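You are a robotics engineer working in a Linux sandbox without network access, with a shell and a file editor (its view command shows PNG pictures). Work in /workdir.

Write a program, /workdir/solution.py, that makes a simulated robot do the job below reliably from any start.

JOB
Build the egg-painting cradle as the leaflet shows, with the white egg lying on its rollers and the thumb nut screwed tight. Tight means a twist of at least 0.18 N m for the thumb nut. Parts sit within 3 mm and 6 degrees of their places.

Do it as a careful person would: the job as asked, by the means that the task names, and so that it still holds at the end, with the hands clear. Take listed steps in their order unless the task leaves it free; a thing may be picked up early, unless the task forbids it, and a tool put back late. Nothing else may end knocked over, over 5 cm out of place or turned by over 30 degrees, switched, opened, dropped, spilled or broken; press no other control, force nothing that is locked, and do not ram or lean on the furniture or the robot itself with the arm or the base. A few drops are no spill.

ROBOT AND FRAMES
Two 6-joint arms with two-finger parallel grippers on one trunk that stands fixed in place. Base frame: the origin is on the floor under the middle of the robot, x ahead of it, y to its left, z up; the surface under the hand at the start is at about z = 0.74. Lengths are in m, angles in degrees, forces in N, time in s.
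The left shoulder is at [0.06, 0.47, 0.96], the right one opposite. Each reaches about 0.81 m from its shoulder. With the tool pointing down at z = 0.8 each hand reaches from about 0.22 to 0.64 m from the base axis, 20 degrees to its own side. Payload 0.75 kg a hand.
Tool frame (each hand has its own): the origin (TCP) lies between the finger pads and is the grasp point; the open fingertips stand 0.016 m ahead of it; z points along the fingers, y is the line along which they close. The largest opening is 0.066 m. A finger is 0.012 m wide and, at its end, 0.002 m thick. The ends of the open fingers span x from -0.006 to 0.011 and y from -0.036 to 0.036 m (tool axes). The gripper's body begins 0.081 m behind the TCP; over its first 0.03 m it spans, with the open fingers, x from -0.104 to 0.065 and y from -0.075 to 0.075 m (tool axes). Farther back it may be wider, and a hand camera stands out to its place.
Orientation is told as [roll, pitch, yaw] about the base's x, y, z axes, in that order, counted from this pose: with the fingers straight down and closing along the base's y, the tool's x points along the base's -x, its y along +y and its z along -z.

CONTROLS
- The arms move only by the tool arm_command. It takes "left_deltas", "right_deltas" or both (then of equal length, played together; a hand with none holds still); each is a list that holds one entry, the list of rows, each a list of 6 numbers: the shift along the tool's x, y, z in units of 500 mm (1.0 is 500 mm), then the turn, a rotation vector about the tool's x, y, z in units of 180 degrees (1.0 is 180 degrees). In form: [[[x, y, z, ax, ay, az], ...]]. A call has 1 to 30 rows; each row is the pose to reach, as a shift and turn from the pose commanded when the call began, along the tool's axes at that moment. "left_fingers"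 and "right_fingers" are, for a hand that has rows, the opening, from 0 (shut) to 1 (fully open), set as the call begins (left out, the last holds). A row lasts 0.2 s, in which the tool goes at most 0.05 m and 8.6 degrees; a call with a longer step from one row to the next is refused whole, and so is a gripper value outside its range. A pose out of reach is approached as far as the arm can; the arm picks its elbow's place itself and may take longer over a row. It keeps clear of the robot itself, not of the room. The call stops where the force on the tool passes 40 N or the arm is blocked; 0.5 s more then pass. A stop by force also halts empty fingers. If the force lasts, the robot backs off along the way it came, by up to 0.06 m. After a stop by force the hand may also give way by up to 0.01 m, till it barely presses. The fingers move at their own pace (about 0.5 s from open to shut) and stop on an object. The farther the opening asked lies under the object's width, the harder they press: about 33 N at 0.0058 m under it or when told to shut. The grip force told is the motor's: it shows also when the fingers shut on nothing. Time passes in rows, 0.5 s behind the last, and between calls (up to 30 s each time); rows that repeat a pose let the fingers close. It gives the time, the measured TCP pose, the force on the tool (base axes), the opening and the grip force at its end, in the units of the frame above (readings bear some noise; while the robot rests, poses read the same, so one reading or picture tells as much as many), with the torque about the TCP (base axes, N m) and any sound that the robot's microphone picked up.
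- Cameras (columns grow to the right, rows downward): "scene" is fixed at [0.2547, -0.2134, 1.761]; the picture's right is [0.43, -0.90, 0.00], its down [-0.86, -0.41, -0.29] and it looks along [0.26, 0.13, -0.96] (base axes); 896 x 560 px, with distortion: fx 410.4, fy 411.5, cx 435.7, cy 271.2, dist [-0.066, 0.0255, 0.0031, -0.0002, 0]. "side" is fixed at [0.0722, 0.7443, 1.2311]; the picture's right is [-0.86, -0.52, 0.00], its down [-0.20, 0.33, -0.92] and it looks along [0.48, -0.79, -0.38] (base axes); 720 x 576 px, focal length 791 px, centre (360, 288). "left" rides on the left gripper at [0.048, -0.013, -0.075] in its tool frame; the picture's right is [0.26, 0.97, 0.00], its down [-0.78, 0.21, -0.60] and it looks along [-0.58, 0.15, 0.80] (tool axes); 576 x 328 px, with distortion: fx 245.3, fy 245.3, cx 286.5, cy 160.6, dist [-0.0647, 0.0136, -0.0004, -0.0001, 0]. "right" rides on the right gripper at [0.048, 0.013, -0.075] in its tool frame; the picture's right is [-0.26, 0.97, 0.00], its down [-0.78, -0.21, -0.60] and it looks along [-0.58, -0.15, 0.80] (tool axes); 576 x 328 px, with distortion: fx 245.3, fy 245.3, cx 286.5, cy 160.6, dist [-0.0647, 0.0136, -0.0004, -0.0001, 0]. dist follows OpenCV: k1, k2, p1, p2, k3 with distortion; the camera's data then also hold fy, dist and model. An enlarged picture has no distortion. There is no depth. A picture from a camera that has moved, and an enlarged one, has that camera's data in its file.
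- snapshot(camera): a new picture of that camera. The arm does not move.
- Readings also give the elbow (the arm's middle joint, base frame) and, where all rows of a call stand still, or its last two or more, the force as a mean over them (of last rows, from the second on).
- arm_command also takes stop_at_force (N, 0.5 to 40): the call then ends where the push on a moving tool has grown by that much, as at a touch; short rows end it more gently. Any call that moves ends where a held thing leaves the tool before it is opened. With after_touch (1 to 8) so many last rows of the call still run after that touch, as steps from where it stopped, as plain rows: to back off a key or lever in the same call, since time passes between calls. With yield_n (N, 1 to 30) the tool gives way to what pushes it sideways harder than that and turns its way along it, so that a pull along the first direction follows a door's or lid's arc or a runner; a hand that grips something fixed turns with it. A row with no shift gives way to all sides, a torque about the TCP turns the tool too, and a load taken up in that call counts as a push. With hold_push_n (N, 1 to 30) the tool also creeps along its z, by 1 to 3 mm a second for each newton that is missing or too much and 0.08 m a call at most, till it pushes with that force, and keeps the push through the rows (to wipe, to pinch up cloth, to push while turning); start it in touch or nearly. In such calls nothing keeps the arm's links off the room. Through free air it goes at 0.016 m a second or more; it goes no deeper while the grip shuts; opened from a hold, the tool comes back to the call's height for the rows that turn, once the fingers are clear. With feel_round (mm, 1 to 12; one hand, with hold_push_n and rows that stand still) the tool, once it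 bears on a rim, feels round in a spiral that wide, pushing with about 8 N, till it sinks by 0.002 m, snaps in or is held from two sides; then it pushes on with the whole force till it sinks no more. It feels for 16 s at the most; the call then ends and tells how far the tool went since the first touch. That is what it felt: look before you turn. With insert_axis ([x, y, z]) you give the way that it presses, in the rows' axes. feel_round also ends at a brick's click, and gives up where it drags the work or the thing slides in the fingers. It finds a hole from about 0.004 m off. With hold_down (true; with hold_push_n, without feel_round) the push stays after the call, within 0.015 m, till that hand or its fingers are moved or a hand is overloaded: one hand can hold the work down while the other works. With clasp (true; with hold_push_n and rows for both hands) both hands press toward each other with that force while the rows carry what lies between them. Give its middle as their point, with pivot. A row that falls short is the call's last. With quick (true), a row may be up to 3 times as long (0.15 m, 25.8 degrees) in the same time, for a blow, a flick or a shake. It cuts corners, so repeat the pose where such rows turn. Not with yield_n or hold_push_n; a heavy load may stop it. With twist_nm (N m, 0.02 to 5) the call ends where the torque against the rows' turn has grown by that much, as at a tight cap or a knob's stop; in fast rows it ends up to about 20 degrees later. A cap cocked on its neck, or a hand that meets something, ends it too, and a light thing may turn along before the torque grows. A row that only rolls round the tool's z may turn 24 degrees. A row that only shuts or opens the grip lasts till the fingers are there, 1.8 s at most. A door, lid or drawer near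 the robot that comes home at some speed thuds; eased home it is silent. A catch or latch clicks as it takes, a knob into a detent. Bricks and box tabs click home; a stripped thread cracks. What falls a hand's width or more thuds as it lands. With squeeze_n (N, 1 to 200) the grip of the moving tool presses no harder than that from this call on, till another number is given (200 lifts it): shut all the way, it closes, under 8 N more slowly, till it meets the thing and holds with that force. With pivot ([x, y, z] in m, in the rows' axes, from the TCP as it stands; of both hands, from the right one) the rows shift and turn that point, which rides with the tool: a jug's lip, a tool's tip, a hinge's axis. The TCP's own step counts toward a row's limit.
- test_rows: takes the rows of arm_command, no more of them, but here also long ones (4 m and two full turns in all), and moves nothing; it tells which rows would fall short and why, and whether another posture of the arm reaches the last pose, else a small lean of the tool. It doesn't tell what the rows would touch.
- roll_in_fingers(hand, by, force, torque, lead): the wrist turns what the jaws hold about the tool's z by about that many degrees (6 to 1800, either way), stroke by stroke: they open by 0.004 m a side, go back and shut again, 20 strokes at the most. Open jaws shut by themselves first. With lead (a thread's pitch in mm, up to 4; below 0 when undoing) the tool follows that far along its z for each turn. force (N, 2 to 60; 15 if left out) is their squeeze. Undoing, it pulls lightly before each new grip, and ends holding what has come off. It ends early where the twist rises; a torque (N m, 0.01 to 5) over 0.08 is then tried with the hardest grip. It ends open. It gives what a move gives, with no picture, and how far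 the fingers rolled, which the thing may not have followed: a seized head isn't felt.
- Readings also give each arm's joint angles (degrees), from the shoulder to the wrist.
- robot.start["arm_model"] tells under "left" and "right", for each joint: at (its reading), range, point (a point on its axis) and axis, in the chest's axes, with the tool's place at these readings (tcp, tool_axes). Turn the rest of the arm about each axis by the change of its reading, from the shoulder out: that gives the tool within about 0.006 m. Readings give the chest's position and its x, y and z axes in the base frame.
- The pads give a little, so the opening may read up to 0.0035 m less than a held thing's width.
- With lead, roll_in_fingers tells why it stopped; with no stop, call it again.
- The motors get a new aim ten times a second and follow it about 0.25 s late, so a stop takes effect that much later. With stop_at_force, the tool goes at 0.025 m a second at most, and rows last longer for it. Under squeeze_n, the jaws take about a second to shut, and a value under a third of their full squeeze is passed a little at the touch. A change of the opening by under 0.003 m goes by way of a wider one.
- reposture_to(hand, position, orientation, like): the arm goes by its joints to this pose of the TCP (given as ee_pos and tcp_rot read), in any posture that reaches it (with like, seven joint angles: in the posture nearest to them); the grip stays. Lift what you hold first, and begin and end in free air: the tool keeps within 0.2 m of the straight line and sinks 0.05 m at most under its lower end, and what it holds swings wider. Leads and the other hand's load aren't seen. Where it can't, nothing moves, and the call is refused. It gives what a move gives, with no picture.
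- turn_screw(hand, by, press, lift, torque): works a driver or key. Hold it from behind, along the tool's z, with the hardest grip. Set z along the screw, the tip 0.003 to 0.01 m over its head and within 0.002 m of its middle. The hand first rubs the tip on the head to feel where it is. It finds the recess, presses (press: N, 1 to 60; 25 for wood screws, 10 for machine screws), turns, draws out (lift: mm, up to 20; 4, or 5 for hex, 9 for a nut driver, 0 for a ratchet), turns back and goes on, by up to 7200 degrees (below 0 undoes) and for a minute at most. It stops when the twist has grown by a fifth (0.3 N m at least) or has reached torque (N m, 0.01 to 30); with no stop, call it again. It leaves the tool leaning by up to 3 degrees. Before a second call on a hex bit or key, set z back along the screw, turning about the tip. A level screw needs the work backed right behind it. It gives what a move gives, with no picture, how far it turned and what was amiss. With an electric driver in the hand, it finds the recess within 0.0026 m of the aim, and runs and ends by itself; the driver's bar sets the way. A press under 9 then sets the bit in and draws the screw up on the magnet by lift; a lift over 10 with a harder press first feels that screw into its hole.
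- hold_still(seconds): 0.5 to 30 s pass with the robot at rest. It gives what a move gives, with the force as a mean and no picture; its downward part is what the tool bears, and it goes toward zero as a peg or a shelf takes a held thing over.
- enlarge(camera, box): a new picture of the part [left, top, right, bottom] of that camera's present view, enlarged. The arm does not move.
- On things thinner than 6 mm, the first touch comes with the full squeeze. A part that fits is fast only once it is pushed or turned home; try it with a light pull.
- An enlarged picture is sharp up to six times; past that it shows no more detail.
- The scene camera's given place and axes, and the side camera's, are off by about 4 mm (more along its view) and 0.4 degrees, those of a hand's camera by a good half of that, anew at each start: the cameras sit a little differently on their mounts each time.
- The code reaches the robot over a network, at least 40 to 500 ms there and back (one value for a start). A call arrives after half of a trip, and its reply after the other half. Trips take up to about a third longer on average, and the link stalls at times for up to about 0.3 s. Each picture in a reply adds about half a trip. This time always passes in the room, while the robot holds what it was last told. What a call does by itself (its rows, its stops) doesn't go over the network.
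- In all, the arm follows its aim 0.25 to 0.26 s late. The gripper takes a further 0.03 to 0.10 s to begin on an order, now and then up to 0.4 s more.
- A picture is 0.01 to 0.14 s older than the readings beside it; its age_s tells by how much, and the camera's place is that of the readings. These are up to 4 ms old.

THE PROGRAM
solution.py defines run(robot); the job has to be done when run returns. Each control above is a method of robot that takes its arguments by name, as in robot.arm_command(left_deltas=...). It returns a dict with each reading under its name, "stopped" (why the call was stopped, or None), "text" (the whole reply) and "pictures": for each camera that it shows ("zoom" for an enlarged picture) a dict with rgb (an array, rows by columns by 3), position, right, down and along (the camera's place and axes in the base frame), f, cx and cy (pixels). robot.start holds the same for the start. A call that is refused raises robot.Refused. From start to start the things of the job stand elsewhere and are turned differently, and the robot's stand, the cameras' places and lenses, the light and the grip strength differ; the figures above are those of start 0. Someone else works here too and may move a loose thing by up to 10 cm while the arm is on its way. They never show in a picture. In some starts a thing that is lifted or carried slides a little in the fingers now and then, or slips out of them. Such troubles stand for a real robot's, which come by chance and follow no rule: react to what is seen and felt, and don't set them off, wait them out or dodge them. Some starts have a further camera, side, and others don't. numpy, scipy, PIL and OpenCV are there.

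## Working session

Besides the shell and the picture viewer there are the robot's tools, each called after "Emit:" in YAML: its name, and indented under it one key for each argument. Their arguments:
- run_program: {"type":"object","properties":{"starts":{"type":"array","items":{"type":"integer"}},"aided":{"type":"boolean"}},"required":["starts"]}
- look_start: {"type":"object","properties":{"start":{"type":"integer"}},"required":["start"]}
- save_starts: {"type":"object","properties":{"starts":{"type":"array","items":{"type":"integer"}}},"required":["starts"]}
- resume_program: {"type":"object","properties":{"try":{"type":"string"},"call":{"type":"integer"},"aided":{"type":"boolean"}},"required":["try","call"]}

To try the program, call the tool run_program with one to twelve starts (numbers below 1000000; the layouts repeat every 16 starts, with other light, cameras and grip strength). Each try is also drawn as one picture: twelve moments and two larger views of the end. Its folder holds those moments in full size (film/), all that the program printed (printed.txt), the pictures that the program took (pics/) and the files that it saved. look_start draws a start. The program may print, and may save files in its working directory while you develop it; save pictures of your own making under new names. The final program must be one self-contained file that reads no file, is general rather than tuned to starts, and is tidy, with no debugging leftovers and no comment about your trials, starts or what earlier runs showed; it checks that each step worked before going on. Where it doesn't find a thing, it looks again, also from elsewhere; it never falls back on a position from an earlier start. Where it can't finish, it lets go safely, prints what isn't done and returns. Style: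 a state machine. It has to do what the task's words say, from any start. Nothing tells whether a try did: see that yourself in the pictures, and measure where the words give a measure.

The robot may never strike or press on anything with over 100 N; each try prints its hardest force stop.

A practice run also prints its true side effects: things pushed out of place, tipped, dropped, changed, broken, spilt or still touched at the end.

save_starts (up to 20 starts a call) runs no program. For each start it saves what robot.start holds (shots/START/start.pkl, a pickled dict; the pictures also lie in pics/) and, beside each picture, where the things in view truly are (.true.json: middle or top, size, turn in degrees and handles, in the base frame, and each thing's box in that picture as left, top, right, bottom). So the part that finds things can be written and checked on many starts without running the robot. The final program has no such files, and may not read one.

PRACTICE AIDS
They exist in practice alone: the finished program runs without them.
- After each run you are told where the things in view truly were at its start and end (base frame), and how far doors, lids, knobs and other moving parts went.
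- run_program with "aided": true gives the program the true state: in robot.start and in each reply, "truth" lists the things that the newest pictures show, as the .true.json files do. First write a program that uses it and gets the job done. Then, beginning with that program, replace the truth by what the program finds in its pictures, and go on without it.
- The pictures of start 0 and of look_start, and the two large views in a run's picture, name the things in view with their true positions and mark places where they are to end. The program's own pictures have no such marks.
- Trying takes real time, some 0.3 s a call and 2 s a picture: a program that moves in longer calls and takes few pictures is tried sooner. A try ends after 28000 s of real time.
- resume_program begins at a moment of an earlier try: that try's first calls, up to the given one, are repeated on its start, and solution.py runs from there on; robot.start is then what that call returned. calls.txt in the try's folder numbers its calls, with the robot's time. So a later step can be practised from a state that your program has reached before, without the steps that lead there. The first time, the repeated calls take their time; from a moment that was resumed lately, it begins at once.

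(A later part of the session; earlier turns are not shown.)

```bash
cd /workdir && cat dev/s.sh dev/l.sh; grep -n -i "left the tool\|Trouble\|STATE\|state" runs/029_start117/log.txt | head -60
```

```text
# dev/s.sh RUN FROM TO [drop pattern]
W=250 bash /workdir/dev/l.sh $1 "${4:- move | look | STATE (choose|grip|carry|approach|think)}" | awk -v a=$2 -v b=$3 '$1>=a && $1<=b {$2=""; print}' | sed 's/board //; s/cpu.*wall/w/; s/vs truth/vs/; s/dq \[[^]]*\] //; s/  */ /g; s/\([0-9]\.[0-9]\)[0-9]\+\( \|\]\)/\1\2/g' | cut -c1-${W:-150}
# dev/l.sh RUN|dir [grep -v pattern]
d=$1; [ -d "$d" ] || d=$(ls -d /workdir/runs/${1/_/_start}* | tail -1)
grep -vE "${2:- move }" $d/log.txt | sed "s/  */ /g; s/\[ /[/g; s/ \]/]/g; s/hand \[[^]]*\]//; s/'size': [^]]*\], //; s/'name': //; s/-0\. /0 /g; s/\.0,/,/g" | cut -c1-${W:-190}
1:0 0 STATE survey right plate cpu 1 wall 1
5:5 9 STATE calibrate right plate cpu 9 wall 17
32:46 130 STATE choose right plate cpu 14 wall 73
33:46 130 STATE locate right plate cpu 14 wall 73
39:54 138 STATE think right plate cpu 16 wall 82
41:54 138 STATE approach right plate cpu 16 wall 82
45:60 151 STATE grip right plate cpu 17 wall 90
50:64 161 STATE carry right plate cpu 17 wall 94
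58:75 181 STATE enter right plate cpu 22 wall 114
66:86 202 STATE lower right plate cpu 24 wall 132
70:92 207 STATE release right plate cpu 25 wall 141
75:101 217 STATE choose right plate cpu 26 wall 151
76:101 217 STATE locate right plate cpu 26 wall 151
83:111 235 STATE think right plate cpu 30 wall 165
85:111 235 STATE approach right plate cpu 30 wall 165
89:116 248 STATE grip right plate cpu 31 wall 173
95:121 259 STATE carry right plate cpu 31 wall 177
103:133 283 STATE enter right plate cpu 37 wall 200
112:145 306 STATE lower right plate cpu 39 wall 217
117:152 312 STATE release right plate cpu 41 wall 229
122:161 323 STATE choose right plate cpu 42 wall 238
123:161 323 STATE locate left plate cpu 42 wall 238
130:171 342 STATE think left plate cpu 45 wall 252
132:171 342 STATE approach left plate cpu 45 wall 252
136:177 355 STATE grip left plate cpu 46 wall 260
141:181 365 STATE carry left plate cpu 46 wall 264
149:193 388 STATE enter left plate cpu 52 wall 286
156:203 407 STATE lower left plate cpu 54 wall 302
161:210 414 STATE release left plate cpu 55 wall 312
166:219 424 STATE choose left plate cpu 57 wall 321
167:219 424 STATE look_around plain roller cpu 57 wall 321
186:250 494 TROUBLE it isn't to be found
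187:250 494 STATE recover plain roller cpu 67 wall 364
188:250 494 STATE survey plain roller cpu 67 wall 364
190:253 494 STATE choose plain roller cpu 73 wall 374
191:253 494 STATE locate plain roller cpu 73 wall 374
197:261 508 STATE think plain roller cpu 76 wall 385
199:261 508 STATE approach plain roller cpu 76 wall 385
203:266 518 STATE grip plain roller cpu 77 wall 390
208:270 528 STATE carry plain roller cpu 77 wall 394
216:282 561 STATE enter plain roller cpu 83 wall 424
226:294 581 STATE lower plain roller cpu 85 wall 440
231:301 586 STATE release plain roller cpu 86 wall 450
236:310 596 STATE choose plain roller cpu 88 wall 461
237:310 596 STATE locate drive roller cpu 88 wall 461
243:320 618 STATE think drive roller cpu 91 wall 475
245:320 618 STATE approach drive roller cpu 91 wall 475
249:324 625 STATE grip drive roller cpu 92 wall 480
255:329 636 STATE carry drive roller cpu 92 wall 484
258:333 648 STOPPED stopped in row 9 (right hand): the held thing left the tool; the commanded pose is now the measured one
259:333 648 TROUBLE the right arm stopped: stopped in row 9 (right hand): the held thing left the tool; the commanded pose is now the measured one
260:333 648 STATE recover drive roller cpu 99 wall 500
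263:336 654 STATE survey drive roller cpu 99 wall 503
266:340 659 STATE choose drive roller cpu 104 wall 513
267:340 659 STATE look_around drive roller cpu 104 wall 513
286:366 716 TROUBLE it isn't to be found
287:366 716 STATE recover drive roller cpu 110 wall 544
288:366 716 STATE survey drive roller cpu 110 wall 544
292:371 721 STATE choose drive roller cpu 115 wall 555
293:371 721 STATE look_around drive roller cpu 115 wall 555
```

View /workdir/runs/029_start117/film.png

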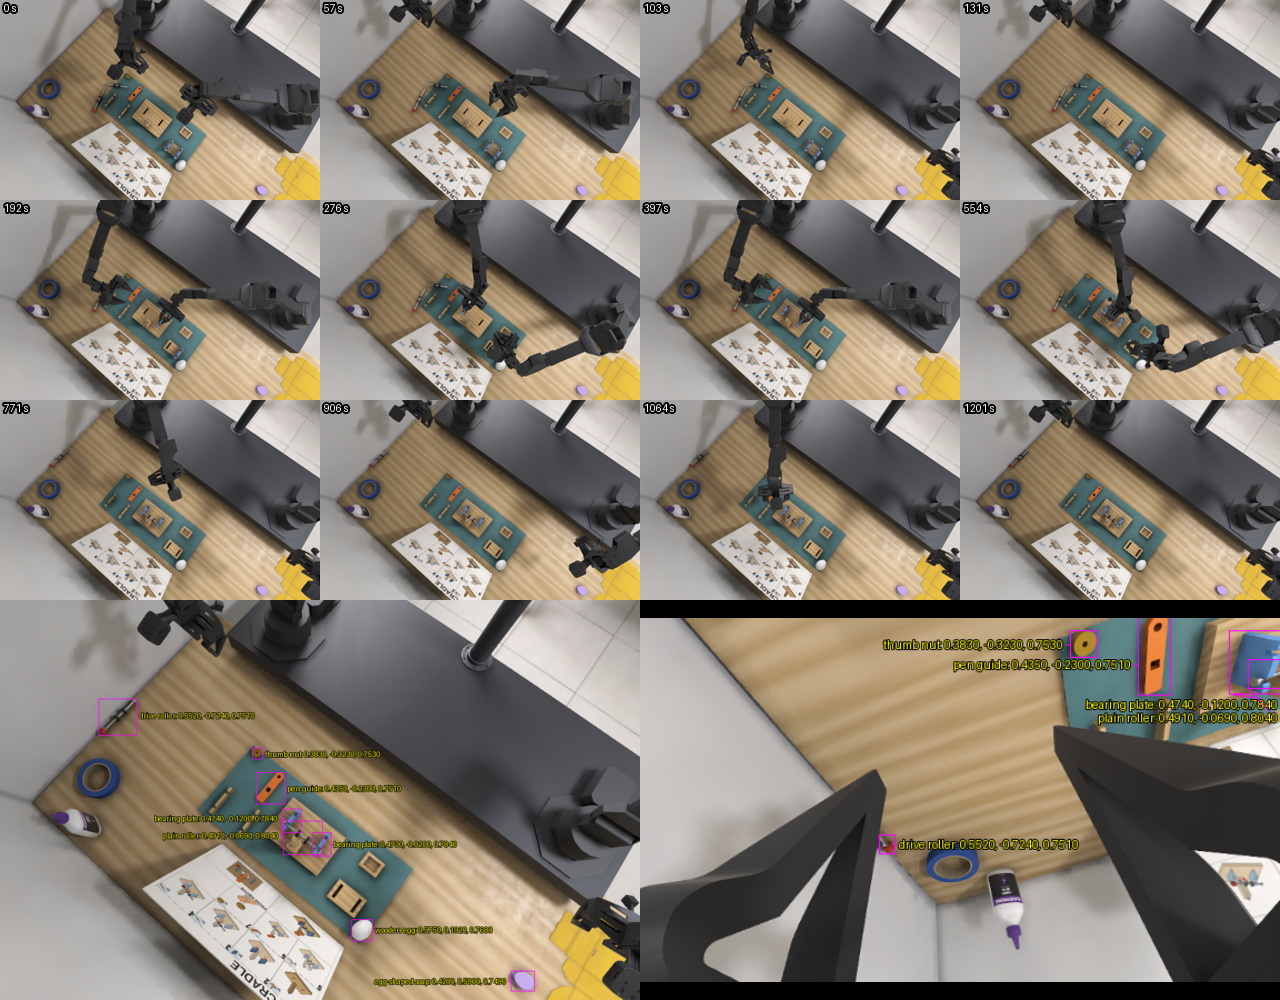

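```bash
cd /workdir && W=200 bash dev/s.sh 029_117 320 340 " xxxx "; echo; grep -n "STOPPED\|TROUBLE" runs/029_start112/log.txt | cut -c1-120
```

```text
320 look right 0.8 base 0.6 [0.0 0.1 0.0] drive roller 0.7 [-0.1 0.7 0.0 -0.1 0.4 -0.5]
320 off [127.4 -294.5 -51.8] 105.4 w 65.9
320 refit drive roller 0.79/0/751.1 0.64/180/751.1
320 STATE think drive roller w 475
320 plan 0.6 right [13. 50. 70. -4. 58. -3.] w 6 [0. 0. -1.] [-32. 0. 63.]
320 STATE approach drive roller w 475
321 move right err [-1.3 -0.1 -1.8] F [1.1, 1.5, -0.7] w 19.7
324 look right 0.9 base 0.0 [0. 0. 0.] drive roller 0.7 [0.0 0.0 -0.2 -0.0 0.0 -0.0]
324 off [127.5 -294.5 -52.0] 105.4 w 19.7
324 STATE grip drive roller w 480
325 move right err [0.2 -0.3 1.8] F [-6.9, -1, -0.2] w 19.7
326 move right err [-0.8 0.0 -1.5] F [2.3, 1.3, -1.0] w 19.7
327 move right err [0.3 -0.3 -0.4] F [3.8, 1.7, 0.2] w 19.7
328 shut 4.6 32.2 err [0.3 -0.4 -0.5]
329 move right err [-1.2 -0.2 -1.4] F [0.7, 0.4, -2.1] w 4.6
329 STATE carry drive roller w 484
332 look right 0.9 base 0.0 [0. 0. -0.] drive roller 0.8 [1.5 -0.1 0.1 -0.1 0.5 -0.4]
332 off [127.7 -294.8 -23.2] 105.1 w 4.6
333 STOPPED stopped in row 9 (right hand): the held thing left the tool; the commanded pose is now the measured one
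333 TROUBLE the right arm stopped: stopped in row 9 (right hand): the held thing left the tool; the commanded pose is now the measured one
333 STATE recover drive roller w 500
334 move right err [0.4 0.1 0.3] F [-5.8, -2, -0.3] w 0.0
336 move right err [1.8 0.1 -4.1] F [6.3, 2.4, -0.4] w 10.0
336 STATE survey drive roller w 503
337 move right err [0.8 -0.5 -4.3] F [-1.2, 0.7, -3.2] w 10.0
340 found [490.8 -70.8 740.] ('thumb nut', [385, -325, 750.0]) ('pen guide', [437, -233, 750.0]) ('egg', [578, 191, 771.0])
340 STATE choose drive roller w 513
340 STATE look_around drive roller w 513

193:250 419 STOPPED stopped in row 9 (right hand): the held thing left the tool; the commanded pose is now the measured 
194:250 419 TROUBLE the right arm stopped: stopped in row 9 (right hand): the held thing left the tool; the commanded po
316:398 642 TROUBLE the fingers missed it
345:429 702 STOPPED stopped in row 19 (right hand): the held thing left the tool; the commanded pose is now the measured
346:429 702 TROUBLE the right arm stopped: stopped in row 19 (right hand): the held thing left the tool; the commanded p
```

```bash
cd /workdir && cat src/80_builder.py
```

```text
# ---------------------------------------------------------------- the state machine

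PATIENCE = 9
TIGHT, AMPLY_TIGHT = 0.2, 0.35
FULL_RUN = 360 * THREAD / PITCH


class Builder:
    """Each state does one step, checks that it worked, and gives the next state."""

    def __init__(self, robot):
        self.robot, self.parts = robot, kit()
        self.arms = [Arm(robot, side) for side in ("left", "right")]
        self.bench = Bench(robot, self.arms)
        self.planner = Planner(self.bench)
        self.part, self.arm = self.parts[0], self.arms[0]
        self.plan = self.origin = self.place = self.hold = self.span = None
        self.setbacks = collections.Counter()
        self.calibrated, self.surveys, self.goes, self.turned, self.twist = False, 0, 0, 0, 0.0

    def run(self):
        state = self.survey
        while state:
            try:
                state = state()
            except (Trouble, self.robot.Refused) as trouble:
                print(f"{self.part.name}: {trouble}")
                self.setbacks[self.part] += 1
                excess = self.setbacks[self.part] - PATIENCE
                state = self.recover if excess < 3 else self.let_go if excess < 5 else self.report

    # ---- helpers

    @property
    def other(self):
        return self.arms[1 - self.arms.index(self.arm)]

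    @property
    def hopeless(self):
        return self.setbacks[self.part] > PATIENCE

    def seat(self, part):
        return Place(self.bench.base.T @ part.seat, part.depth, part.sweep)

    def sits(self):
        """Whether the part is well within the tolerance of its seat. If so, it counts as seated from now on."""
        if self.part.is_at(self.seat(self.part).T, 2.4, 4.8):
            self.bench.seated.append(self.part)
        return self.part in self.bench.seated

    def go(self, arm, q):
        if self.bench.watcher is arm:
            self.bench.watcher = None
        if np.abs(q - arm.q).max() > 1:
            arm.follow(self.planner.path(arm, q), 0.8 if arm.held else 1.5)

    def park(self, *arms, inward=0):
        for arm in arms:
            self.go(arm, arm.parked + inward * arm.sign * np.eye(6)[0])

    def watch(self, arm, other_eye):
        """Brings the arm's camera to where it sees the part from another side than the other eye. False if it can't."""
        q = self.planner.watching_posture(arm, self.part, other_eye[:3, 3])
        if q is not None:
            self.go(arm, q)
            if arm.opening < FULL_OPENING:
                arm.set_fingers(FULL_OPENING)
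            self.bench.watcher = arm
        return q is not None

    def see(self, doubt, variants=shift([0])):
        """Looks at the part, and if need be once more, with more doubt."""
        before = self.part.T
        for widening in (1, 2.5):
            fit = self.bench.look(self.arm, self.part, widening * doubt, variants)
            if self.bench.credit(fit, self.part) > SEEN:
                break
            self.part.T = before
        else:
            raise Trouble("it isn't where it was")
        if fit.expected[self.bench.base] > 150 and fit.share(self.bench.base) < 0.25:
            raise Trouble("the base isn't where it was")
        return fit

    def see_held(self, swings=(0,)):
        """Looks at the part in the fingers, where it may have slid, or swung by about one of these angles.

        The pads keep all but the egg square to themselves.
        """
        part, T = self.part, self.arm.T @ shift(z=8 * MM)
        if self.arm.width < EMPTY:
            raise Trouble("it has slipped out")
        part.T = nudged(part.T, np.r_[0, 0, 0, np.cross((part.T @ self.plan.grip.T)[:3, 1], T[:3, 1])])
        askew = 4 if part.name == "egg" else 0.8
        self.see(spread((3.5, 2, 3.5), (askew, 5, askew), T[:3, :3]), inverse(part.T) @ T @ turn(Y, swings) @ inverse(T) @ part.T)

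    def goal(self, height=0.0):
        """Where the part is to be, or that far above. Places are kept in the base's axes, since the base may slide."""
        return shift(z=height) @ self.bench.base.T @ self.place.T

    def tool_for(self, height):
        return self.goal(height) @ inverse(self.part.T) @ self.arm.T

    def way_in(self):
        """The tool's poses along the part's entry, which leans and slides toward the arm's shoulder."""
        (lean, track), depth = self.part.entry if self.place.depth else CROSSWISE, self.place.depth
        foot = pose(self.goal(depth - self.part.half[2])[:3, 3], self.bench.base.T[:3, :3])
        toward = np.array([-1, -self.arm.sign, 1])
        return foot @ pose(track * toward * MM) @ turn(unit(np.cross(Z, toward)), lean) @ inverse(foot) @ self.tool_for(depth)

    def height(self):
        return (self.part.T - self.goal())[2, 3]

    def wheel(self, axis, hold, start, end, drift=np.zeros(3)):
        """Turns the hand clockwise about the z of a pose, from one angle to another, and shifts it by drift a degree."""
        angles = np.linspace(start, end, 2 + int(abs(end - start) / 4.5))[1:]
        poses = pose(np.outer(angles, drift)) @ axis @ turn(Z, -angles) @ hold
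        self.arm.follow(self.arm.model.joints(poses), free=self.arm.opening > 0)

    def stroke(self, steps):
        """Grips the nut, turns it step by step, lets go and turns back. Gives the twists felt if it stood fast, else None.

        A nut that stands fast prises the jaws apart with its corners; turning on would only work them off it.
        """
        arm, nut, bench, span = self.arm, self.part, self.bench, self.span
        if bench.look(arm).share(bench.base, *bench.seated) < 0.25:
            raise Trouble("the cradle isn't where it was")
        arm.settle(nut.T @ self.hold, 4, 1.4)
        arm.set_fingers(0)
        if not arm.grips(28 * MM):
            raise Trouble("the fingers missed it")
        axis, twists, narrowest = shift(z=(arm.T - nut.T @ self.hold)[2, 3]) @ nut.T, [], arm.width
        homeward = np.clip(0.2 * (bench.board.T @ nut.seat - nut.T)[:3, 3], -1.5 * MM, 1.5 * MM) * [1, 1, 0]
        for angle in np.linspace(0, span, steps + 1)[1:]:
            self.wheel(axis, self.hold, angle - span / steps, angle, homeward / span)
            twists.append(arm.twist())
            narrowest = min(narrowest, arm.width)
            fast = twists[-1] > AMPLY_TIGHT or arm.width > narrowest + 0.55 * MM
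            if fast or not arm.grips(28 * MM):
                break
        arm.ease()
        arm.set_fingers(NUT_OPENING)
        self.turned += angle
        nut.T = shift(z=-min(PITCH * MM * angle / 360, nut.T[2, 3] - TABLE - NUT_HOME * MM)) @ nut.T
        self.wheel(shift(z=4 * MM) @ nut.T, self.hold, angle, 0)
        return twists if fast else None

    # ---- finding things

    def survey(self):
        """Finds everything anew from above. The arms wait elsewhere each time, so as to hide something else."""
        bench = self.bench
        self.park(*self.arms, inward=35 * (self.surveys % 2))
        self.surveys += 1
        bench.known = list(bench.seated)
        views = bench.overview()
        bench.find_board(views)
        bench.find_parts(views, [part for part in self.parts if part not in bench.known])
        return self.choose if self.calibrated else self.calibrate

    def calibrate(self):
        """Lets each hand's camera see the board from several sides, to learn where the hand truly is."""
        board = self.bench.board
        for arm in self.arms:
            shares = []
            for q in self.planner.varied_outlooks(arm, apply(board.T, [-0.03, -0.1 * arm.sign, 0]), 6):
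                self.go(arm, q)
                shares.append(self.bench.look(arm).share(board))
            self.park(arm)
            if sum(share > 0.6 for share in shares) < 4:
                arm.model = Calibration(*arm.model.nominal)
                raise Trouble(f"the {arm.side} hand's camera doesn't find the board")
        self.calibrated = True
        return self.choose

    def choose(self):
        left = [part for part in self.parts if part not in self.bench.seated]
        self.part = (left + self.parts[-1:])[0]
        if self.hopeless:
            return self.leave
        if not left:
            return self.inspect if self.twist else self.steady
        return self.locate if self.part in self.bench.known and self.surveys % 4 < 3 else self.look_around

    def look_around(self):
        """Searches the table with the hands' cameras, when the surveys miss the part or keep mistaking it."""
        bench = self.bench
        bench.known = [part for part in bench.known if part is not self.part]
        for arm in self.arms:
            for x, y in ((0.35, 0.4), (0.6, 0.4), (0.6, 0.1), (0.35, 0.1)):
                for q in self.planner.varied_outlooks(arm, np.array([x, -y * arm.sign, TABLE]), 1):
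                    arm.opening = FULL_OPENING
                    self.go(arm, q)
                    bench.find_parts(bench.look(arm).views, [part for part in self.parts if part not in bench.known])
                if self.part in bench.known:
                    return self.locate
            self.park(arm)
        raise Trouble("it isn't to be found")

    def locate(self):
        """Gets the part's pose from above and, with the nearer hand that can, from the side."""
        for self.arm in sorted(self.arms, key=lambda arm: arm.sign * self.part.position[1]):
            self.park(self.other)
            if self.watch(self.arm, self.bench.scene):
                break
        part = self.part
        self.bench.follow_board()
        if self.setbacks[part]:
            part.variants = np.concatenate([part.variants, inverse(part.T) @ part.leaning(part.T @ part.variants[:2])])
        sight = Rotation.align_vectors([self.bench.scene[:3, 3] - part.position], [Z])[0].as_matrix()
        views = self.see(spread((3.5, 3.5, 9), (9, 9, 5), sight), part.variants).views
        self.bench.refit(views, [part], [part.T, part.T @ part.double], spread(1, 2))
        part.variants = shift([0])
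        self.surveys = 0
        return self.choose if self.sits() else self.think

    # ---- moving a part

    def think(self):
        part = self.part
        self.plan = self.planner.transfer(part, part.T, self.seat(part))
        if not self.plan:
            self.setbacks[part] += 1
            self.plan = self.planner.relay(part, self.seat(part))
        if not self.plan:
            raise Trouble("no hand can get at it")
        self.plan = self.plan._replace(place=self.plan.place.moved(inverse(self.bench.base.T)))
        return self.approach

    def approach(self):
        """Brings the open hand over the part, and makes sure that the part is still there."""
        part, plan, self.arm = self.part, self.plan, self.plan.arm
        planned, self.hold = part.T, inverse(part.T) @ plan.pick
        self.park(self.other)
        self.arm.opening = plan.grip.opening
        self.go(self.arm, self.arm.model.joints(drawn_back(plan.pick, HOVER)))
        self.see(spread(2, 4))
        if part.is_at(planned, 6, 10):
            return self.grip
        self.setbacks[part] += 1
        return self.leave if self.hopeless else self.think

    def grip(self):
        part, arm, grip = self.part, self.arm, self.plan.grip
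        T = part.T @ self.hold
        arm.settle(drawn_back(T, 9 * MM), 3, 0.3 * (grip.opening - grip.width) / MM)
        arm.settle(T, 3, 1.0)
        arm.set_fingers(0)
        if not arm.grips(grip.width):
            raise Trouble("the fingers missed it")
        arm.held, part.T, self.goes = part, T @ inverse(grip.T), 0
        self.origin = Place(part.T, part.depth if gap([part], [self.bench.board, self.bench.base]) < -3 * MM else 0.0)
        arm.line(shift(z=HOVER) @ arm.T)
        return self.carry

    def carry(self):
        """Takes the part over its place, or over another if it has swung so far in the fingers that the hand can't reach that.

        The hand's own camera tells only of a gross swing; the fine measure is taken with the other hand's help.
        """
        part, arm = self.part, self.arm
        self.goes, believed = self.goes + 1, part.T
        self.see_held(range(-75, 76, 25) if self.goes > 1 else [0])
        if part.is_at(believed, 8, 12):
            part.T = believed
        hold = inverse(part.T) @ arm.T
        wanted = [] if self.goes > 2 or self.hopeless else [self.plan.place.moved(self.bench.base.T)]
        for place in itertools.chain(wanted, [self.origin], self.planner.resting_places(part)):
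            T = self.planner.placing(arm, part, place, [hold], self.plan.grip.parting)[1]
            if T is not None:
                break
        else:
            return self.let_go
        self.place = place._replace(T=inverse(self.bench.base.T) @ T @ inverse(hold))
        self.park(self.other)
        self.go(arm, arm.model.joints(self.tool_for(place.depth + 22 * MM)))
        self.watch(self.other, arm.T @ arm.model.camera)
        self.see_held()
        arm.line(self.tool_for(place.depth + 12 * MM))
        return self.enter

    def enter(self):
        """Lines the part up just over its place and rubs it lightly over the rim, till it goes in."""
        arm, depth = self.arm, self.place.depth
        for _ in range(5):
            arm.line(shift(z=2.5 * MM) @ self.way_in()[0])
            self.see_held()
            arm.settle(self.way_in()[0], 4, 0.8)
            if not depth:
                return self.lower
            arm.follow(arm.model.joints(self.way_in()[1:]), 0.03, free=False)
            if 3 * MM < self.height() < depth - 2.8 * MM:
                arm.line(shift(z=1 * MM - self.height()) @ arm.T, 0.1, free=False)
            if self.height() < 0.6 * depth:
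                return self.lower
        raise Trouble("it doesn't go in")

    def lower(self):
        """Rights the part and sets it down, and once more if it has come to rest askew."""
        for _ in range(2):
            for height, low_enough in ((1, 0.7), (-2, 1.5), (-3, 0)):
                self.arm.line(self.tool_for(height * MM), 0.15, free=False)
                if self.height() < low_enough * MM:
                    break
            self.see_held()
            if self.part.is_at(self.goal(min(self.height(), 2 * MM)), 1.8, 5):
                break
        if not self.part.is_at(self.goal(), 3.5, 6):
            raise Trouble("it isn't down in its place")
        if self.place.sweep:
            self.wheel(self.goal(-2 * MM), inverse(self.goal()) @ self.arm.T, 0, self.place.sweep)
        return self.release

    def release(self):
        part, arm = self.part, self.arm
        arm.ease()
        arm.held = None
        arm.set_fingers(max(self.plan.grip.parting, arm.width + 5 * MM))
        arm.line(drawn_back(arm.T, HOVER))
        self.see(spread(2, 4))
        if not self.sits():
            if part.at(self.goal()).is_at(self.seat(part).T, 1, 1):
                raise Trouble("it doesn't sit right")
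            self.setbacks[part] += not part.is_at(self.bench.base.T @ self.plan.place.T, 20, 30)
        return self.choose

    # ---- screwing the nut down

    def steady(self):
        """One hand holds the loose base down; the other comes over the nut."""
        nut, bench = self.part, self.bench
        nut.T = shift(z=(nut.T - self.seat(nut).T)[2, 3]) @ self.seat(nut).T
        self.origin = Place(nut.T)
        self.park(*self.arms)
        self.arm, self.hold, self.span = self.planner.screwing(nut)
        swept = [body for T in nut.T @ turn(Z, np.linspace(-self.span, 0, 5)) @ self.hold for body in self.arm.bodies(T, NUT_OPENING)]
        T, helper = self.planner.pressing(self.other, swept), self.other
        if T is not None:
            helper.opening = 4 * MM
            self.go(helper, helper.model.joints(drawn_back(T, HOVER + 8 * MM)))
            helper.line(shift(z=6 * MM) @ T)
            helper.press(T, 22)
        self.arm.opening = NUT_OPENING
        self.go(self.arm, self.arm.model.joints(drawn_back(nut.T @ self.hold, HOVER)))
        bench.look(self.arm)
        self.arm.line(shift(z=4 * MM) @ nut.T @ self.hold)
        return self.screw

    def screw(self):
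        """Runs the nut down, a stroke at a time."""
        if self.turned > 2 * FULL_RUN:
            self.turned = FULL_RUN
            return self.inspect
        if np.linalg.norm((self.part.T - self.origin.T)[:2, 3]) > 10 * MM:
            raise Trouble("the cradle has slid")
        return self.tighten if self.stroke(1 + self.span // 19) else self.screw

    def tighten(self):
        """Slow strokes, till the nut has stood fast twice, and once with twist enough."""
        twists = []
        for count in range(6):
            felt = self.stroke(self.span // 5)
            if not felt:
                return self.screw
            twists += felt[-2:]
            if count and max(twists) > TIGHT:
                self.twist = max(twists)
                return self.inspect
        raise Trouble("the fingers slip before it is tight")

    # ---- ending, and going wrong

    def clear(self):
        """Takes the empty hands off whatever they touch."""
        for arm in (self.arm, self.other):
            if not arm.held and gap(arm.bodies(arm.T, arm.width), self.bench.obstacles(), 15 * MM) < 15 * MM:
                if not arm.opening:
                    arm.ease()
                    arm.set_fingers(arm.width + 10 * MM)
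                arm.line(drawn_back(arm.T, HOVER + 10 * MM))

    def inspect(self):
        """Looks the finished cradle over from above and from both sides."""
        bench, nut = self.bench, self.part
        self.clear()
        self.park(*self.arms)
        bench.find_board(bench.overview())
        self.watch(self.arm, bench.scene)
        self.watch(self.other, self.arm.T @ self.arm.model.camera)
        bench.seated.remove(nut)
        self.twist, twist = 0.0, self.twist
        views = self.see(spread((1, 1, 2), 1.5)).views
        if np.linalg.norm((nut.T - self.seat(nut).T)[:2, 3]) > 3 * MM:
            raise Trouble("it isn't on the stud")
        bench.seated.append(nut)
        if not twist or nut.position[2] > TABLE + (NUT_HOME + 1.4) * MM:
            raise Trouble("it isn't screwed down yet")
        self.twist = twist
        for part in self.parts[:-1]:
            if bench.refit(views, [part], [part.T], spread(1.5, 3))[0][0] < 0.25 or not part.is_at(self.seat(part).T, 3, 6):
                bench.seated.remove(part)
        return self.leave

    def recover(self):
        """Lifts a part that is still in the fingers for another go; else clears the hands and starts from a new survey."""
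        arm = self.arm
        if arm.held and arm.width > EMPTY:
            if gap([arm.held], self.bench.obstacles(arm.held), 15 * MM) < 15 * MM:
                arm.line(shift(z=HOVER) @ arm.T)
            return self.carry if self.goes < 3 else self.let_go
        arm.held = None
        self.clear()
        return self.leave if self.hopeless else self.survey

    def let_go(self):
        """Without relying on sight, takes a held part back to where the fingers shut on it, and opens them there."""
        arm = self.arm
        if arm.held:
            self.park(self.other)
            self.go(arm, arm.model.joints(shift(z=HOVER) @ self.origin.T @ self.hold))
            arm.line(self.origin.T @ self.hold, free=False)
            arm.held = None
        return self.recover

    def leave(self):
        self.park(*self.arms)
        return self.report

    def report(self):
        undone = [f"the {part.name} isn't in its place" for part in self.parts if part not in self.bench.seated]
        undone += ["the thumb nut isn't tight"] * (not self.twist)
        print("Not done: " + "; ".join(undone) if undone else f"Done: the cradle is built and its nut took {self.twist:.2f} N m.")


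def run(robot):
    Builder(robot).run()
```

```bash
cd /workdir && cat src/50_arm.py src/55_parts.py src/58_search.py src/60_bench.py
```

```text
# ---------------------------------------------------------------- moving an arm

DOWN = turn(Y, 180)
FULL_OPENING, EMPTY = 66 * MM, 2.5 * MM
STIFFNESS = np.array([200, 300, 250, 15, 60, 10])


class Trouble(Exception):
    """A step went wrong."""


def friction(q):
    """How far each joint trails its order: the middle and the half width of the band in which it sticks."""
    lever = levers(q)
    upper, fore = np.sin(np.radians([q[1] + 11.2, q[1] + q[2]]))
    middle = [0, -0.6 - 1.13 * upper + 0.18 * fore - lever[2], 0.58 - 0.75 * fore - 0.6 * lever[2],
              -2.5 * lever[3], -1.9 * lever[4], 0]
    half = [0.15, 0.16 + abs(0.56 * upper + 0.51 * fore + 0.66 * lever[2]), max(0.2, 0.36 * fore + 1.35 * lever[2] - 0.28),
            0.2, 0.28, 0.27]
    return np.array(middle), np.array(half)


def within_reach(start, end):
    """The postures, as few as a row's length allows, that lead from start to end."""
    step = difference(forward(end), forward(start))
    rows = max(np.linalg.norm(step[:3]) / 0.047, np.degrees(np.linalg.norm(step[3:])) / 8)
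    return list(np.linspace(start, end, 2 + int(rows))[1:])


class Arm:
    """Moves by joint angles, ordering each joint ahead by what its friction holds back."""

    def __init__(self, robot, side):
        self.robot, self.side = robot, side
        self.sign = 1 if side == "right" else -1
        self.mirror = np.array([self.sign, 1, 1, self.sign, 1, self.sign])
        self.shoulder = shift(0.06, -0.47 * self.sign, 0.96)
        self.parked = self.mirror * [-5, -25, 118, 0, 80, 0]
        self.opening, self.held = FULL_OPENING, None
        self.read(robot.start)
        self.ordered = self.q + friction(self.q)[0]
        lens = inverse(self.shoulder @ forward(self.q)) @ camera_pose(robot.start["pictures"][side])
        self.model = Calibration(self.shoulder, lens)
        self.palm, self.finger = Body("palm", palm_shape(lens)), Body("finger", finger_shape())
        self.forearm = Body("forearm", [Solid(box((-28, 28), (-32, 32), (-330, 25)), "unsure")])

    def read(self, reply):
        """Takes the joint angles, made finer by the tool's pose, and the fingers' opening."""
        self.reply, self.width = reply, reply[f"{self.side}_width"]
        q = self.mirror * np.delete(reply[f"{self.side}_joint angles"], 2)
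        axes = Rotation.from_euler("xyz", reply[f"{self.side}_tcp_rot"], degrees=True).as_matrix()
        scale = inverse(spread(0.1, 0.04))
        miss = scale @ difference(pose(reply[f"{self.side}_ee_pos"], axes) @ DOWN, self.shoulder @ forward(q))
        J = scale @ jacobian(q).T * np.radians(0.04)
        q = q + 0.04 * np.linalg.solve(J.T @ J + np.eye(6), J.T @ miss)
        if self.held:
            self.held.T = self.model.tool(q) @ inverse(self.T) @ self.held.T
        self.q = q

    @property
    def T(self):
        return self.model.tool(self.q)

    def bodies(self, T, opening):
        fingers = [self.finger.at(T @ np.diag([1, s, 1, 1]) @ shift(y=opening / 2)) for s in (-1, 1)]
        return [self.palm.at(T)] + fingers

    def forearm_at(self, q):
        return self.forearm.at(self.model.shoulder @ chain(q + self.model.zeros)[3])

    def order(self, postures):
        """Sends the arm through these joint angles, a row for each."""
        for first in range(0, len(postures), 30):
            batch = np.array(postures[first:first + 30])
            rows = difference(inverse(forward(self.ordered)) @ forward(batch), np.eye(4)) / np.repeat([0.5, np.pi], 3)
            fingers = float(np.clip(self.opening / FULL_OPENING, 0, 1))
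            self.read(self.robot.arm_command(**{f"{self.side}_deltas": [rows.tolist()], f"{self.side}_fingers": fingers}))
            self.ordered = batch[-1]
            if self.reply["stopped"] or "out of reach" in self.reply["text"] or np.abs(self.q - self.ordered).max() > 12:
                self.ordered = self.q + friction(self.q)[0]
                raise Trouble(f"the {self.side} arm stopped: {self.reply['stopped'] or 'it fell short'}")

    def follow(self, path, pace=1.0, free=True):
        """Runs along a path of joint angles, and ends with the joints at ease.

        Rows count from the order before, so what a move in free air misses corrects the record of that order.
        """
        postures, start = [], self.q
        for end in path:
            step = np.abs(np.radians(end - start) @ jacobian(np.array([start, (start + end) / 2, end]))).max(0)
            size = max(np.linalg.norm(step[:3]) / (24 * MM), np.degrees(np.linalg.norm(step[3:])) / 5,
                       np.abs(end - start).max() / 8)
            for q in np.linspace(start, end, 2 + int(size / pace))[1:]:
                middle, half = friction(q)
                postures += within_reach(postures[-1] if postures else self.ordered,
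                                         q + middle + np.clip((end - start) / 0.04, -1, 1) * half)
            start = end
        self.order(postures + [postures[-1]] * 2 + [start + friction(start)[0]])
        if free:
            self.ordered = self.ordered + (0.5 if len(postures) > 8 else 0.2) * np.clip(self.q - start, -1.5, 1.5)

    def line(self, T, pace=0.4, free=True):
        """Moves the tool straight to T."""
        step = difference(T, self.T)
        count = 1 + int(max(np.linalg.norm(step[:3]) / (10 * MM), np.degrees(np.linalg.norm(step[3:])) / 3))
        self.follow(self.model.joints(nudged(self.T, np.linspace(0, step, count + 1)[1:])), pace, free)

    def settle(self, T, tries, mm):
        """Moves to T again and again till the tool comes to rest near enough."""
        for _ in range(tries):
            self.line(T)
            if np.linalg.norm((self.T - T)[:3, 3] * [1, 1, 0.6]) < mm * MM:
                return

    def ease(self):
        """Takes the load off whatever the tool touches."""
        self.follow([self.q], free=False)

    def press(self, T, newtons):
        """Presses down at T, by ordering the joints as far beyond as they give way under that force."""
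        q = self.model.joints(T)
        self.follow([q, q + np.degrees(newtons * levers(q) / STIFFNESS)], 0.2, free=False)

    def set_fingers(self, opening):
        self.opening = opening
        self.order([self.ordered])

    def grips(self, width):
        """Whether the shut fingers have something of this width between them."""
        return max(width - 4.5 * MM, EMPTY) < self.width < width + 2 * MM

    def twist(self):
        """The torque against a clockwise turn about the vertical, as felt by the last joint, which has the least friction."""
        along = forward(self.q)[:3, 2]
        return along @ self.reply[f"{self.side}_torque"] / along[2]
# ---------------------------------------------------------------- the parts, and how they can be gripped

Grip = collections.namedtuple("Grip", "T width opening parting cost")
ALIKE_STEP = 10

# Ways into a place: the part's lean, and the track of its foot (mm along, across and above the rim).
# A leaning plate leads with one corner, which catches first at the slot's side and then at its end.
Entry = collections.namedtuple("Entry", "lean track")
CORNER_FIRST = Entry(4.5, ((-2.3, -1.9, 3.5), (-2.3, -1.9, -1), (-2.3, 2.5, -2), (-2.3, 0.5, -3), (3.2, 0, -4), (0, 0, -6)))
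CROSSWISE = Entry(0, ((0, 0, 2.5), (0, 0, -1.5), (0, 1.3, -2), (0, -1.3, -3), (1.3, 0, -3.5), (-1.3, 0, -4), (0, 0, -5)))


def grips(point, width, depth, tilts, yaw=0, cost=0.0, spare=14):
    """Tool poses in a part's axes: leaning by each tilt, with the fingertips depth mm beyond the point."""
    above = shift(*np.multiply(point, MM)) @ turn(Z, yaw)
    back = shift(-2.5 * MM, 0, (depth - FINGERTIP) * MM)
    widths = np.array([width, width + spare, width + min(spare, 8.5)]) * MM
    return [Grip(above @ turn(Y, -tilt) @ DOWN @ turn(Z, flip) @ back, *widths, cost) for tilt in tilts for flip in (0, 180)]


class Part(Body):
    """A loose part.

    seat: its pose on the base; depth, entry: how far and how it goes in; alike, axis: the turns that leave it the same;
    mark: the solid whose colour gives it away; rests: the other ways in which it can lie; sweep: the turn that it gets at its seat;
    double: the pose, in its own axes, that is most easily mistaken for the true one; variants: all that the pictures allow.
    """

    def __init__(self, name, solids, colour, seat, depth, grips_, alike=turn(Z, [0]), axis=None, rests=(), sweep=0,
                 double=turn(Z, 180), entry=CROSSWISE):
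        super().__init__(name, solids)
        self.seat, self.depth, self.entry, self.grips, self.axis = seat, depth * MM, entry, grips_, axis
        self.alike = alike if axis is None else (alike[:, None] @ turn(axis, np.arange(0, 360, ALIKE_STEP))).reshape(-1, 4, 4)
        self.mark = next(solid for solid in solids if MATERIALS[solid.material] == colour)
        self.rests = [turn(X, roll) @ turn(Y, pitch) for roll, pitch in ((0, 0), *rests)]
        self.sweep, self.double, self.variants = sweep, double, shift([0])

    def telling(self, doubt):
        if self.axis is None:
            return doubt
        spin = np.r_[0, 0, 0, self.T[:3, :3] @ self.axis]
        return doubt - np.outer(spin, spin @ doubt)

    def leaning(self, poses):
        """Each of the poses tipped to six sides about the mark, as when it lies partly on another thing."""
        tips = np.pad(circle(0.55, sides=6), ((0, 0), (3, 1)))
        return np.concatenate([nudged(T @ pose(self.mark.centre), tips) for T in poses]) @ pose(-self.mark.centre)

    def off(self, T):
        """How far it is from the pose T: the shift, and the least angle to any pose alike."""
        axis = self.axis
        if axis is None:
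            return self.position - T[:3, 3], np.degrees(np.linalg.norm(difference(self.T, T @ self.alike)[:, 3:], axis=1).min())
        return self.position - T[:3, 3], min(angle_between(self.T[:3, :3] @ axis, A[:3, :3] @ axis) for A in T @ self.alike)

    def is_at(self, T, mm, degrees):
        away, angle = self.off(T)
        return np.linalg.norm(away) < mm * MM and angle < degrees


def kit():
    """The parts in the leaflet's order."""
    tilts, either_way = range(-75, 76, 5), turn(Z, [0, 180])

    def seat(x, y, z, yaw=0):
        return shift(x * MM, y * MM, z * MM) @ turn(Z, yaw)

    def plate(name, y):
        holds = (grips((0, 0, 6), 8, 12, tilts) + grips((0, 0, 0), 8, 6, range(90, 271, 15), cost=1)
                 + grips((9.15, 0, 24), 45.7, 0, range(-130, 131, 5), yaw=90, cost=3, spare=4.6)
                 + grips((0, 0, -24), 40, 1, range(50, 151, 10), yaw=90, cost=1.5, spare=10))
        return Part(name, plate_shape(), "blue", seat(SLOT_X, y, BASE_TOP - PLATE_SHOULDER), 12, holds, either_way,
                    rests=((90, 0), (0, 45), (0, 90), (180, 0)), entry=CORNER_FIRST)

    def roller(name, x, colour, **options):
        shaft, *wheels = roller_shape(colour == "red")
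        finger, rims = Body("finger", finger_shape()), Body("wheels", wheels)
        holds = [grip for along in (-47, -37, -31, 0, 31, 37, 47) for depth, spare, cost in ((7, 14, 0), (4, 9, 1.5))
                 for grip in grips((along, 0, 0), 6, depth, range(-50, 51, 10), cost=cost + abs(along) / 100, spare=spare)
                 if gap([finger.at(grip.T @ shift(y=3 * MM))], [rims]) > -1.2 * MM]
        holds += grips((0, 0, 4.5), 34, 0, [0], yaw=90, cost=1.5)
        return Part(name, [shaft] + wheels, colour, seat(x, 0, 63, -90), 12, holds, axis=X, **options)

    return [plate("right plate", -SLOT_Y), plate("left plate", SLOT_Y),
            roller("plain roller", SLOT_X + NOTCH_X, "black", alike=either_way), roller("drive roller", SLOT_X - NOTCH_X, "red"),
            Part("egg", egg_shape(), "white", seat(SLOT_X, 0, 89.3, -90), 0,
                 grips((0, 0, 0), 44, 8, tilts[1::2]) + grips((0, 0, 0), 58, 8, [0], yaw=90, cost=3, spare=8), axis=X),
            Part("pen guide", guide_shape(), "orange", seat(POST_X - GUIDE_HOLE_X, 0, POST_TOP + 5), 9.5,
                 [g for x in (40, 10, -5, -20, -38) for g in grips((x, 0, 2), 24, 3, tilts, cost=abs(10 - x) / 30)]
                 + [g._replace(T=turn(X, 90) @ g.T) for g in grips((-10, 0, 6), 10, 2, tilts[::3], cost=2)],
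                 turn(X, [0, 180]), rests=((45, 0), (90, 0))),
            Part("thumb nut", nut_shape(), "brass", seat(POST_X, 0, NUT_HOME + THREAD), 2.2,
                 grips((0, 0, 2), 28, 5, range(0, 76, 5)) + grips((0, 0, 1), 28, 1, range(80, 181, 10), cost=1),
                 axis=Z, rests=((34, 0), (90, 0), (180, 0)), sweep=60, double=shift(z=4 * MM) @ turn(X, 180))]
# ---------------------------------------------------------------- searching pictures by colour

class Glance:
    """Every other pixel of a view, beside what the known bodies would show there."""

    SCATTER = np.array([1.1, 0.7, 0.7])

    def __init__(self, view, bodies):
        self.view, self.bodies = view, list(bodies)
        tones = view.tones[::2, ::2]
        self.shape, tones = tones.shape[:2], tones.reshape(-1, 3)
        self.rays = view.rays(2.0 * np.indices(self.shape)[::-1].reshape(2, -1).T)
        self.depth, self.material = cast(bodies, view.eye, self.rays)[:2]
        x, y, _ = (view.eye + self.rays * np.minimum(self.depth, 9)[:, None]).T
        self.on_table = (0.18 < x) & (x < 0.82) & (np.abs(y) < 0.65)
        ground = self.on_table & (self.material <= MATERIALS.index("teal"))
        light = np.median((tones - TONES[self.material])[ground], axis=0) if ground.any() else 0
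        self.misfit = np.minimum((((tones - light)[:, None] - TONES) ** 2) @ self.SCATTER ** -2, 10)

    def add(self, body):
        depth, material = cast([body], self.view.eye, self.rays)[:2]
        self.material, self.depth = np.where(depth < self.depth, material, self.material), np.minimum(depth, self.depth)
        self.bodies.append(body)

    def gain(self, material, pixels=slice(None)):
        """How much better than the known bodies this material accounts for the pixels."""
        i = np.arange(len(self.rays))[pixels]
        counts = self.on_table[i] & (self.material[i] < MATERIALS.index("paper"))
        return (self.misfit[i, self.material[i]] - self.misfit[i, material]) * counts

    def spots(self, material, least, most):
        """The pixels of each patch of this colour that nothing known accounts for, and whose area is within bounds."""
        mask = (self.gain(material) > 3).reshape(self.shape).astype(np.uint8)
        count, labels = cv2.connectedComponents(cv2.morphologyEx(mask, cv2.MORPH_OPEN, np.ones((2, 2))))
        areas = np.bincount(labels.ravel(), (2 * np.minimum(self.depth, 9) / self.view.f) ** 2)
        return [np.flatnonzero(labels == k) for k in np.argsort(-areas) if k and least < areas[k] < most]

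    def ground(self, points):
        """The usual height of what is known to lie under the points."""
        eye = points.mean(0) + 0.12 * Z
        rays = unit(points - eye)
        return np.median(eye[2] + rays[:, 2] * cast(self.bodies, eye, rays)[0])

    def guesses(self, part):
        """For each spot of the part's colour and size, its score and the poses that would account for it best."""
        eye, mark, found = self.view.eye, part.mark, []
        turns = turn(Z, np.arange(0, 360, min(np.degrees(6 * MM / np.linalg.norm(part.cloud - mark.centre, axis=1).max()), 15)))
        for spot in self.spots(mark.material, 0.25 * mark.radius ** 2, 9 * mark.radius ** 2)[:5]:
            ray, scored = unit(self.rays[spot].mean(0)), []
            size = part.radius / self.depth[spot].mean()
            if cv2.minEnclosingCircle(self.view.project(eye + self.rays[spot]).astype(np.float32))[1] > 1.2 * size * self.view.f:
                continue
            near = np.flatnonzero(self.rays @ ray > np.cos(2.2 * size))
            for rest in part.rests:
                corners, level = apply(rest, mark.corners - mark.centre), TABLE + 20 * MM
                for _ in range(3):
                    centre = eye + ray * (level - corners[:, 2].min() - eye[2]) / ray[2]
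                    level = self.ground(centre + corners * [0.7, 0.7, 1])
                for T in pose(centre) @ turns @ rest @ pose(-mark.centre):
                    depth, material = cast([part.at(T)], eye, self.rays[near])[:2]
                    seen = depth < self.depth[near] + 5 * MM
                    scored.append((self.gain(material[seen], near[seen]) @ (2 * depth[seen] / self.view.f) ** 2, T))
            scored.sort(key=lambda guess: -guess[0])
            poses = []
            for score, T in scored:
                if score > 0.8 * scored[0][0] > 0 and not any(part.at(T).is_at(other, 20, 50) for other in poses):
                    poses.append(T)
            found += [(scored[0][0], poses[:5])] * bool(poses)
        return found
# ---------------------------------------------------------------- what is where

TABLE = 0.74
SEEN = 0.36


class Bench:
    """The things on the table, and the looks that keep their places up to date."""

    def __init__(self, robot, arms):
        self.robot, self.arms = robot, arms
        self.scene = camera_pose(robot.start["pictures"]["scene"])
        self.table = Body("table", [Solid(box((0, 1200), (-1000, 1000), (-300, 0)), "wood")], shift(z=TABLE))
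        self.board, self.base = Body("board", board_shape()), Body("base", base_shape())
        self.leaflet, self.deck = Body("leaflet", leaflet_shape()), Body("deck", deck_shape())
        self.known, self.seated, self.watcher = [], [], None

    def obstacles(self, *but):
        return [b for b in (self.table, self.deck, self.board, self.base, self.leaflet, *self.known) if b not in but]

    def hands(self, *but):
        return [body for arm in self.arms if arm not in but for body in arm.bodies(arm.T, arm.width) + [arm.forearm_at(arm.q)]]

    def surroundings(self, *bodies):
        return self.obstacles(self.table, *bodies) + self.hands()

    def exposure(self, part, eye, *but):
        """How much of the part is hidden from the eye neither by things nor by hands, these arms' aside."""
        sights = apply(part.T, part.cloud[::3]) - eye
        return np.mean(cast(self.obstacles(part) + self.hands(*but), eye, unit(sights))[0] > np.linalg.norm(sights, axis=1))

    def credit(self, fit, *bodies):
        """The share of their edges that a fit has found, less the share of the first body that would lie inside other things."""
        buried = False
        for other in self.obstacles(*bodies):
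            points = apply(inverse(other.T) @ bodies[0].T, bodies[0].cloud[::3])
            for solid in other.solids:
                buried |= np.max([solid.distance(points)] + [-hole.distance(points) for hole in solid.holes], axis=0) < -5 * MM
        return fit.share(*bodies) * (1 - buried.mean())

    def views(self, camera, T, point=None, radius=0.0, widest=1.0):
        """A list of one new view, of a ball about the point or of all that the camera sees.

        It is empty if the ball is out of sight, or fills more than the given share of the picture anyway.
        """
        lens = self.robot.start["pictures"][camera]
        size = np.array(lens["rgb"].shape[1::-1])
        low, high = 0 * size, size
        if point is not None:
            p = apply(inverse(T), point)
            slope, half = p[:2] / max(p[2], 1e-3), max(lens["f"] * radius / max(p[2], 1e-3), size[1] / 12)
            uv = lens["f"] * slope * (1 + lens.get("dist", [0])[0] * min(slope @ slope, 1.5)) + [lens["cx"], lens["cy"]]
            if (uv < 0).any() or (uv > size).any() or 2 * half > widest * size[1]:
                return []
            low = np.clip(uv - half, 0, size - 2 * half)
            high = low + 2 * half
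        return [View(self.robot.enlarge(camera=camera, box=[int(v) for v in (*low, *high)])["pictures"]["zoom"], T)]

    def overview(self):
        return [view for y in (-0.33, 0, 0.3) for view in self.views("scene", self.scene, (0.5, y, TABLE), 0.32)]

    def refit(self, views, bodies, poses, doubt):
        """Fits the first body, with the rest riding on it, from each pose. Gives (credit, pose), best first, and keeps the best.

        Of poses that look alike, one in which the body rests on something is better than one in which it floats.
        """
        results, holder = [], Unknown(bodies[0].T, doubt, bodies)
        for T in poses:
            holder.put(T)
            for _ in range(2):
                unknown = Unknown(bodies[0].T, bodies[0].telling(doubt), bodies)
                fit = Fit(views, [unknown], bodies, self.surroundings(*bodies))
                if np.abs(unknown.x).max() < 1:
                    break
            holder.T = unknown.T
            results.append((self.credit(fit, *bodies), unknown.T))
        results.sort(key=lambda result: 40 * max(gap([bodies[0].at(result[1])], self.obstacles(*bodies), 4 * MM), 0) - result[0])
        holder.put(results[0][1])
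        return results

    def find_board(self, views):
        """Finds the board, the base on it and the leaflet behind it, and by them the scene camera's own pose."""
        glances = [Glance(view, [self.table]) for view in views]
        spots = [g.view.eye + g.rays[i] * g.depth[i, None] for g in glances for i in g.spots(MATERIALS.index("teal"), 0.002, 1)]
        if not spots:
            raise Trouble("the board isn't to be seen")
        (x, y), (length, width), angle = cv2.minAreaRect(np.vstack(spots)[:, :2].astype(np.float32))
        outline = shift(x, y, TABLE) @ turn(Z, (angle + 90 * (length > width) + 90) % 180 - 90)
        if not self.seated:
            self.base.T = outline
        cradle = [self.base] + self.seated
        self.refit(views, [self.board], [outline], sliding(6, 1))
        if self.refit(views, cradle, [self.base.T], sliding(8, 4))[0][0] < 0.5:
            x, y, yaw = np.mgrid[-0.09:0.1:0.03, -0.09:0.1:0.03, -16:17:16].reshape(3, -1)
            self.refit(views, cradle, self.base.T @ shift(x, y) @ turn(Z, yaw), sliding(10, 6))
        camera = Unknown(self.scene, spread(5, 0.5), views)
        fit = Fit(views, [camera, Unknown(self.base.T, sliding(2, 1), cradle)], [self.board] + cradle,
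                  self.surroundings(self.board, *cradle))
        if min(fit.share(self.board), fit.share(self.base)) < 0.5:
            raise Trouble("the board and the base aren't clearly seen")
        self.scene = camera.T
        self.refit(views, [self.leaflet], self.board.T @ shift(0.165, [-0.1, 0, 0.1]), sliding(28, 4))

    def follow_board(self):
        """The board is loose too, and takes the cradle along when it slides."""
        self.refit(self.overview(), [self.board, self.base] + self.seated, [self.board.T], sliding(2, 0.5))

    def recognise(self, views, part, guesses):
        """Fits the part from each set of poses. It becomes known if the best fit is good, and shows all of it."""
        best = [(0.45, None)]
        for poses in guesses:
            results = self.refit(views, [part], poses, spread(3, 6))
            if results[0][0] > best[0][0] and any(view.shows(view.project(apply(part.T, part.cloud))).all() for view in views):
                best = results
            if best[0][0] > 0.7:
                break
        if best[0][1] is not None:
            part.T = best[0][1]
            part.variants = inverse(part.T) @ [T for credit, T in best[:5] if credit > 0.6 * best[0][0]]
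            self.known.append(part)
        return part in self.known

    def find_parts(self, views, parts):
        """Searches the views for these parts, the last first, since the drive roller would pass for a plain one."""
        glances = [Glance(view, self.obstacles() + self.hands()) for view in views]
        plates = [part for part in parts if part.name.endswith("plate")]
        for part in [part for part in parts[::-1] if part not in plates] + plates:
            if part.name == "plain roller" and not any(other.name == "drive roller" for other in self.known):
                continue
            guesses = sorted((guess for g in glances for guess in g.guesses(part)), key=lambda guess: -guess[0])[:5]
            if (self.recognise(views, part, [poses for _, poses in guesses])
                    or self.recognise(views, part, [part.leaning(poses[:2]) for _, poses in guesses[:3]])):
                for glance in glances:
                    glance.add(part)
        plates = [plate for plate in plates if plate in self.known]
        for plate, found in zip(plates, sorted(map(copy.copy, plates), key=lambda plate: plate.position[1])):
            plate.T, plate.variants = found.T, found.variants

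    def look(self, arm, part=None, doubt=None, variants=None):
        """Fits the hand, the base and perhaps a part to new pictures from all the cameras that see them."""
        readings, sights = self.robot.hold_still(seconds=0.5), {}
        for each in self.arms:
            each.read(readings)
        for looker in [arm] + [self.watcher] * (self.watcher not in (None, arm)):
            camera = looker.T @ looker.model.camera
            views = self.views(looker.side, camera)
            if part:
                views += self.views(looker.side, camera, part.position, min(part.radius + 22 * MM, 58 * MM), 0.72)
            sights[looker] = views, Unknown(camera, 1.3 * looker.model.doubt(looker.q), views + [looker.held] * bool(looker.held))
        exposed = part and self.exposure(part, self.scene[:3, 3]) > 0.15
        above = self.views("scene", self.scene, part.position, 90 * MM) if exposed else []
        views = [view for views, _ in sights.values() for view in views] + above
        at_hand = np.linalg.norm((arm.T - self.base.T)[:2, 3]) < 0.12
        base = Unknown(self.base.T, sliding(1.5, 1) if at_hand else sliding(0.2, 0.15),
                       [self.base] + [p for p in self.seated if p is not part])
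        fixed = [self.board, *base.riders]
        unknowns = [hand for _, hand in sights.values()] + [base, Unknown(self.scene, spread(0.1, 0.005), above)]
        fit = Fit(views, unknowns, fixed, self.surroundings(*fixed))
        if part:
            self.refit(views, [part], part.T @ variants, doubt)
            unknowns.append(Unknown(part.T, part.telling(doubt), [part]))
            fit = Fit(views, unknowns, fixed + [part], self.surroundings(part, *fixed), search=False)
        if fit.share() > SEEN:
            for looker, (_, hand) in sights.items():
                looker.model.learn(looker.q, hand.T, fit.uncertainty(hand))
        return fit
```

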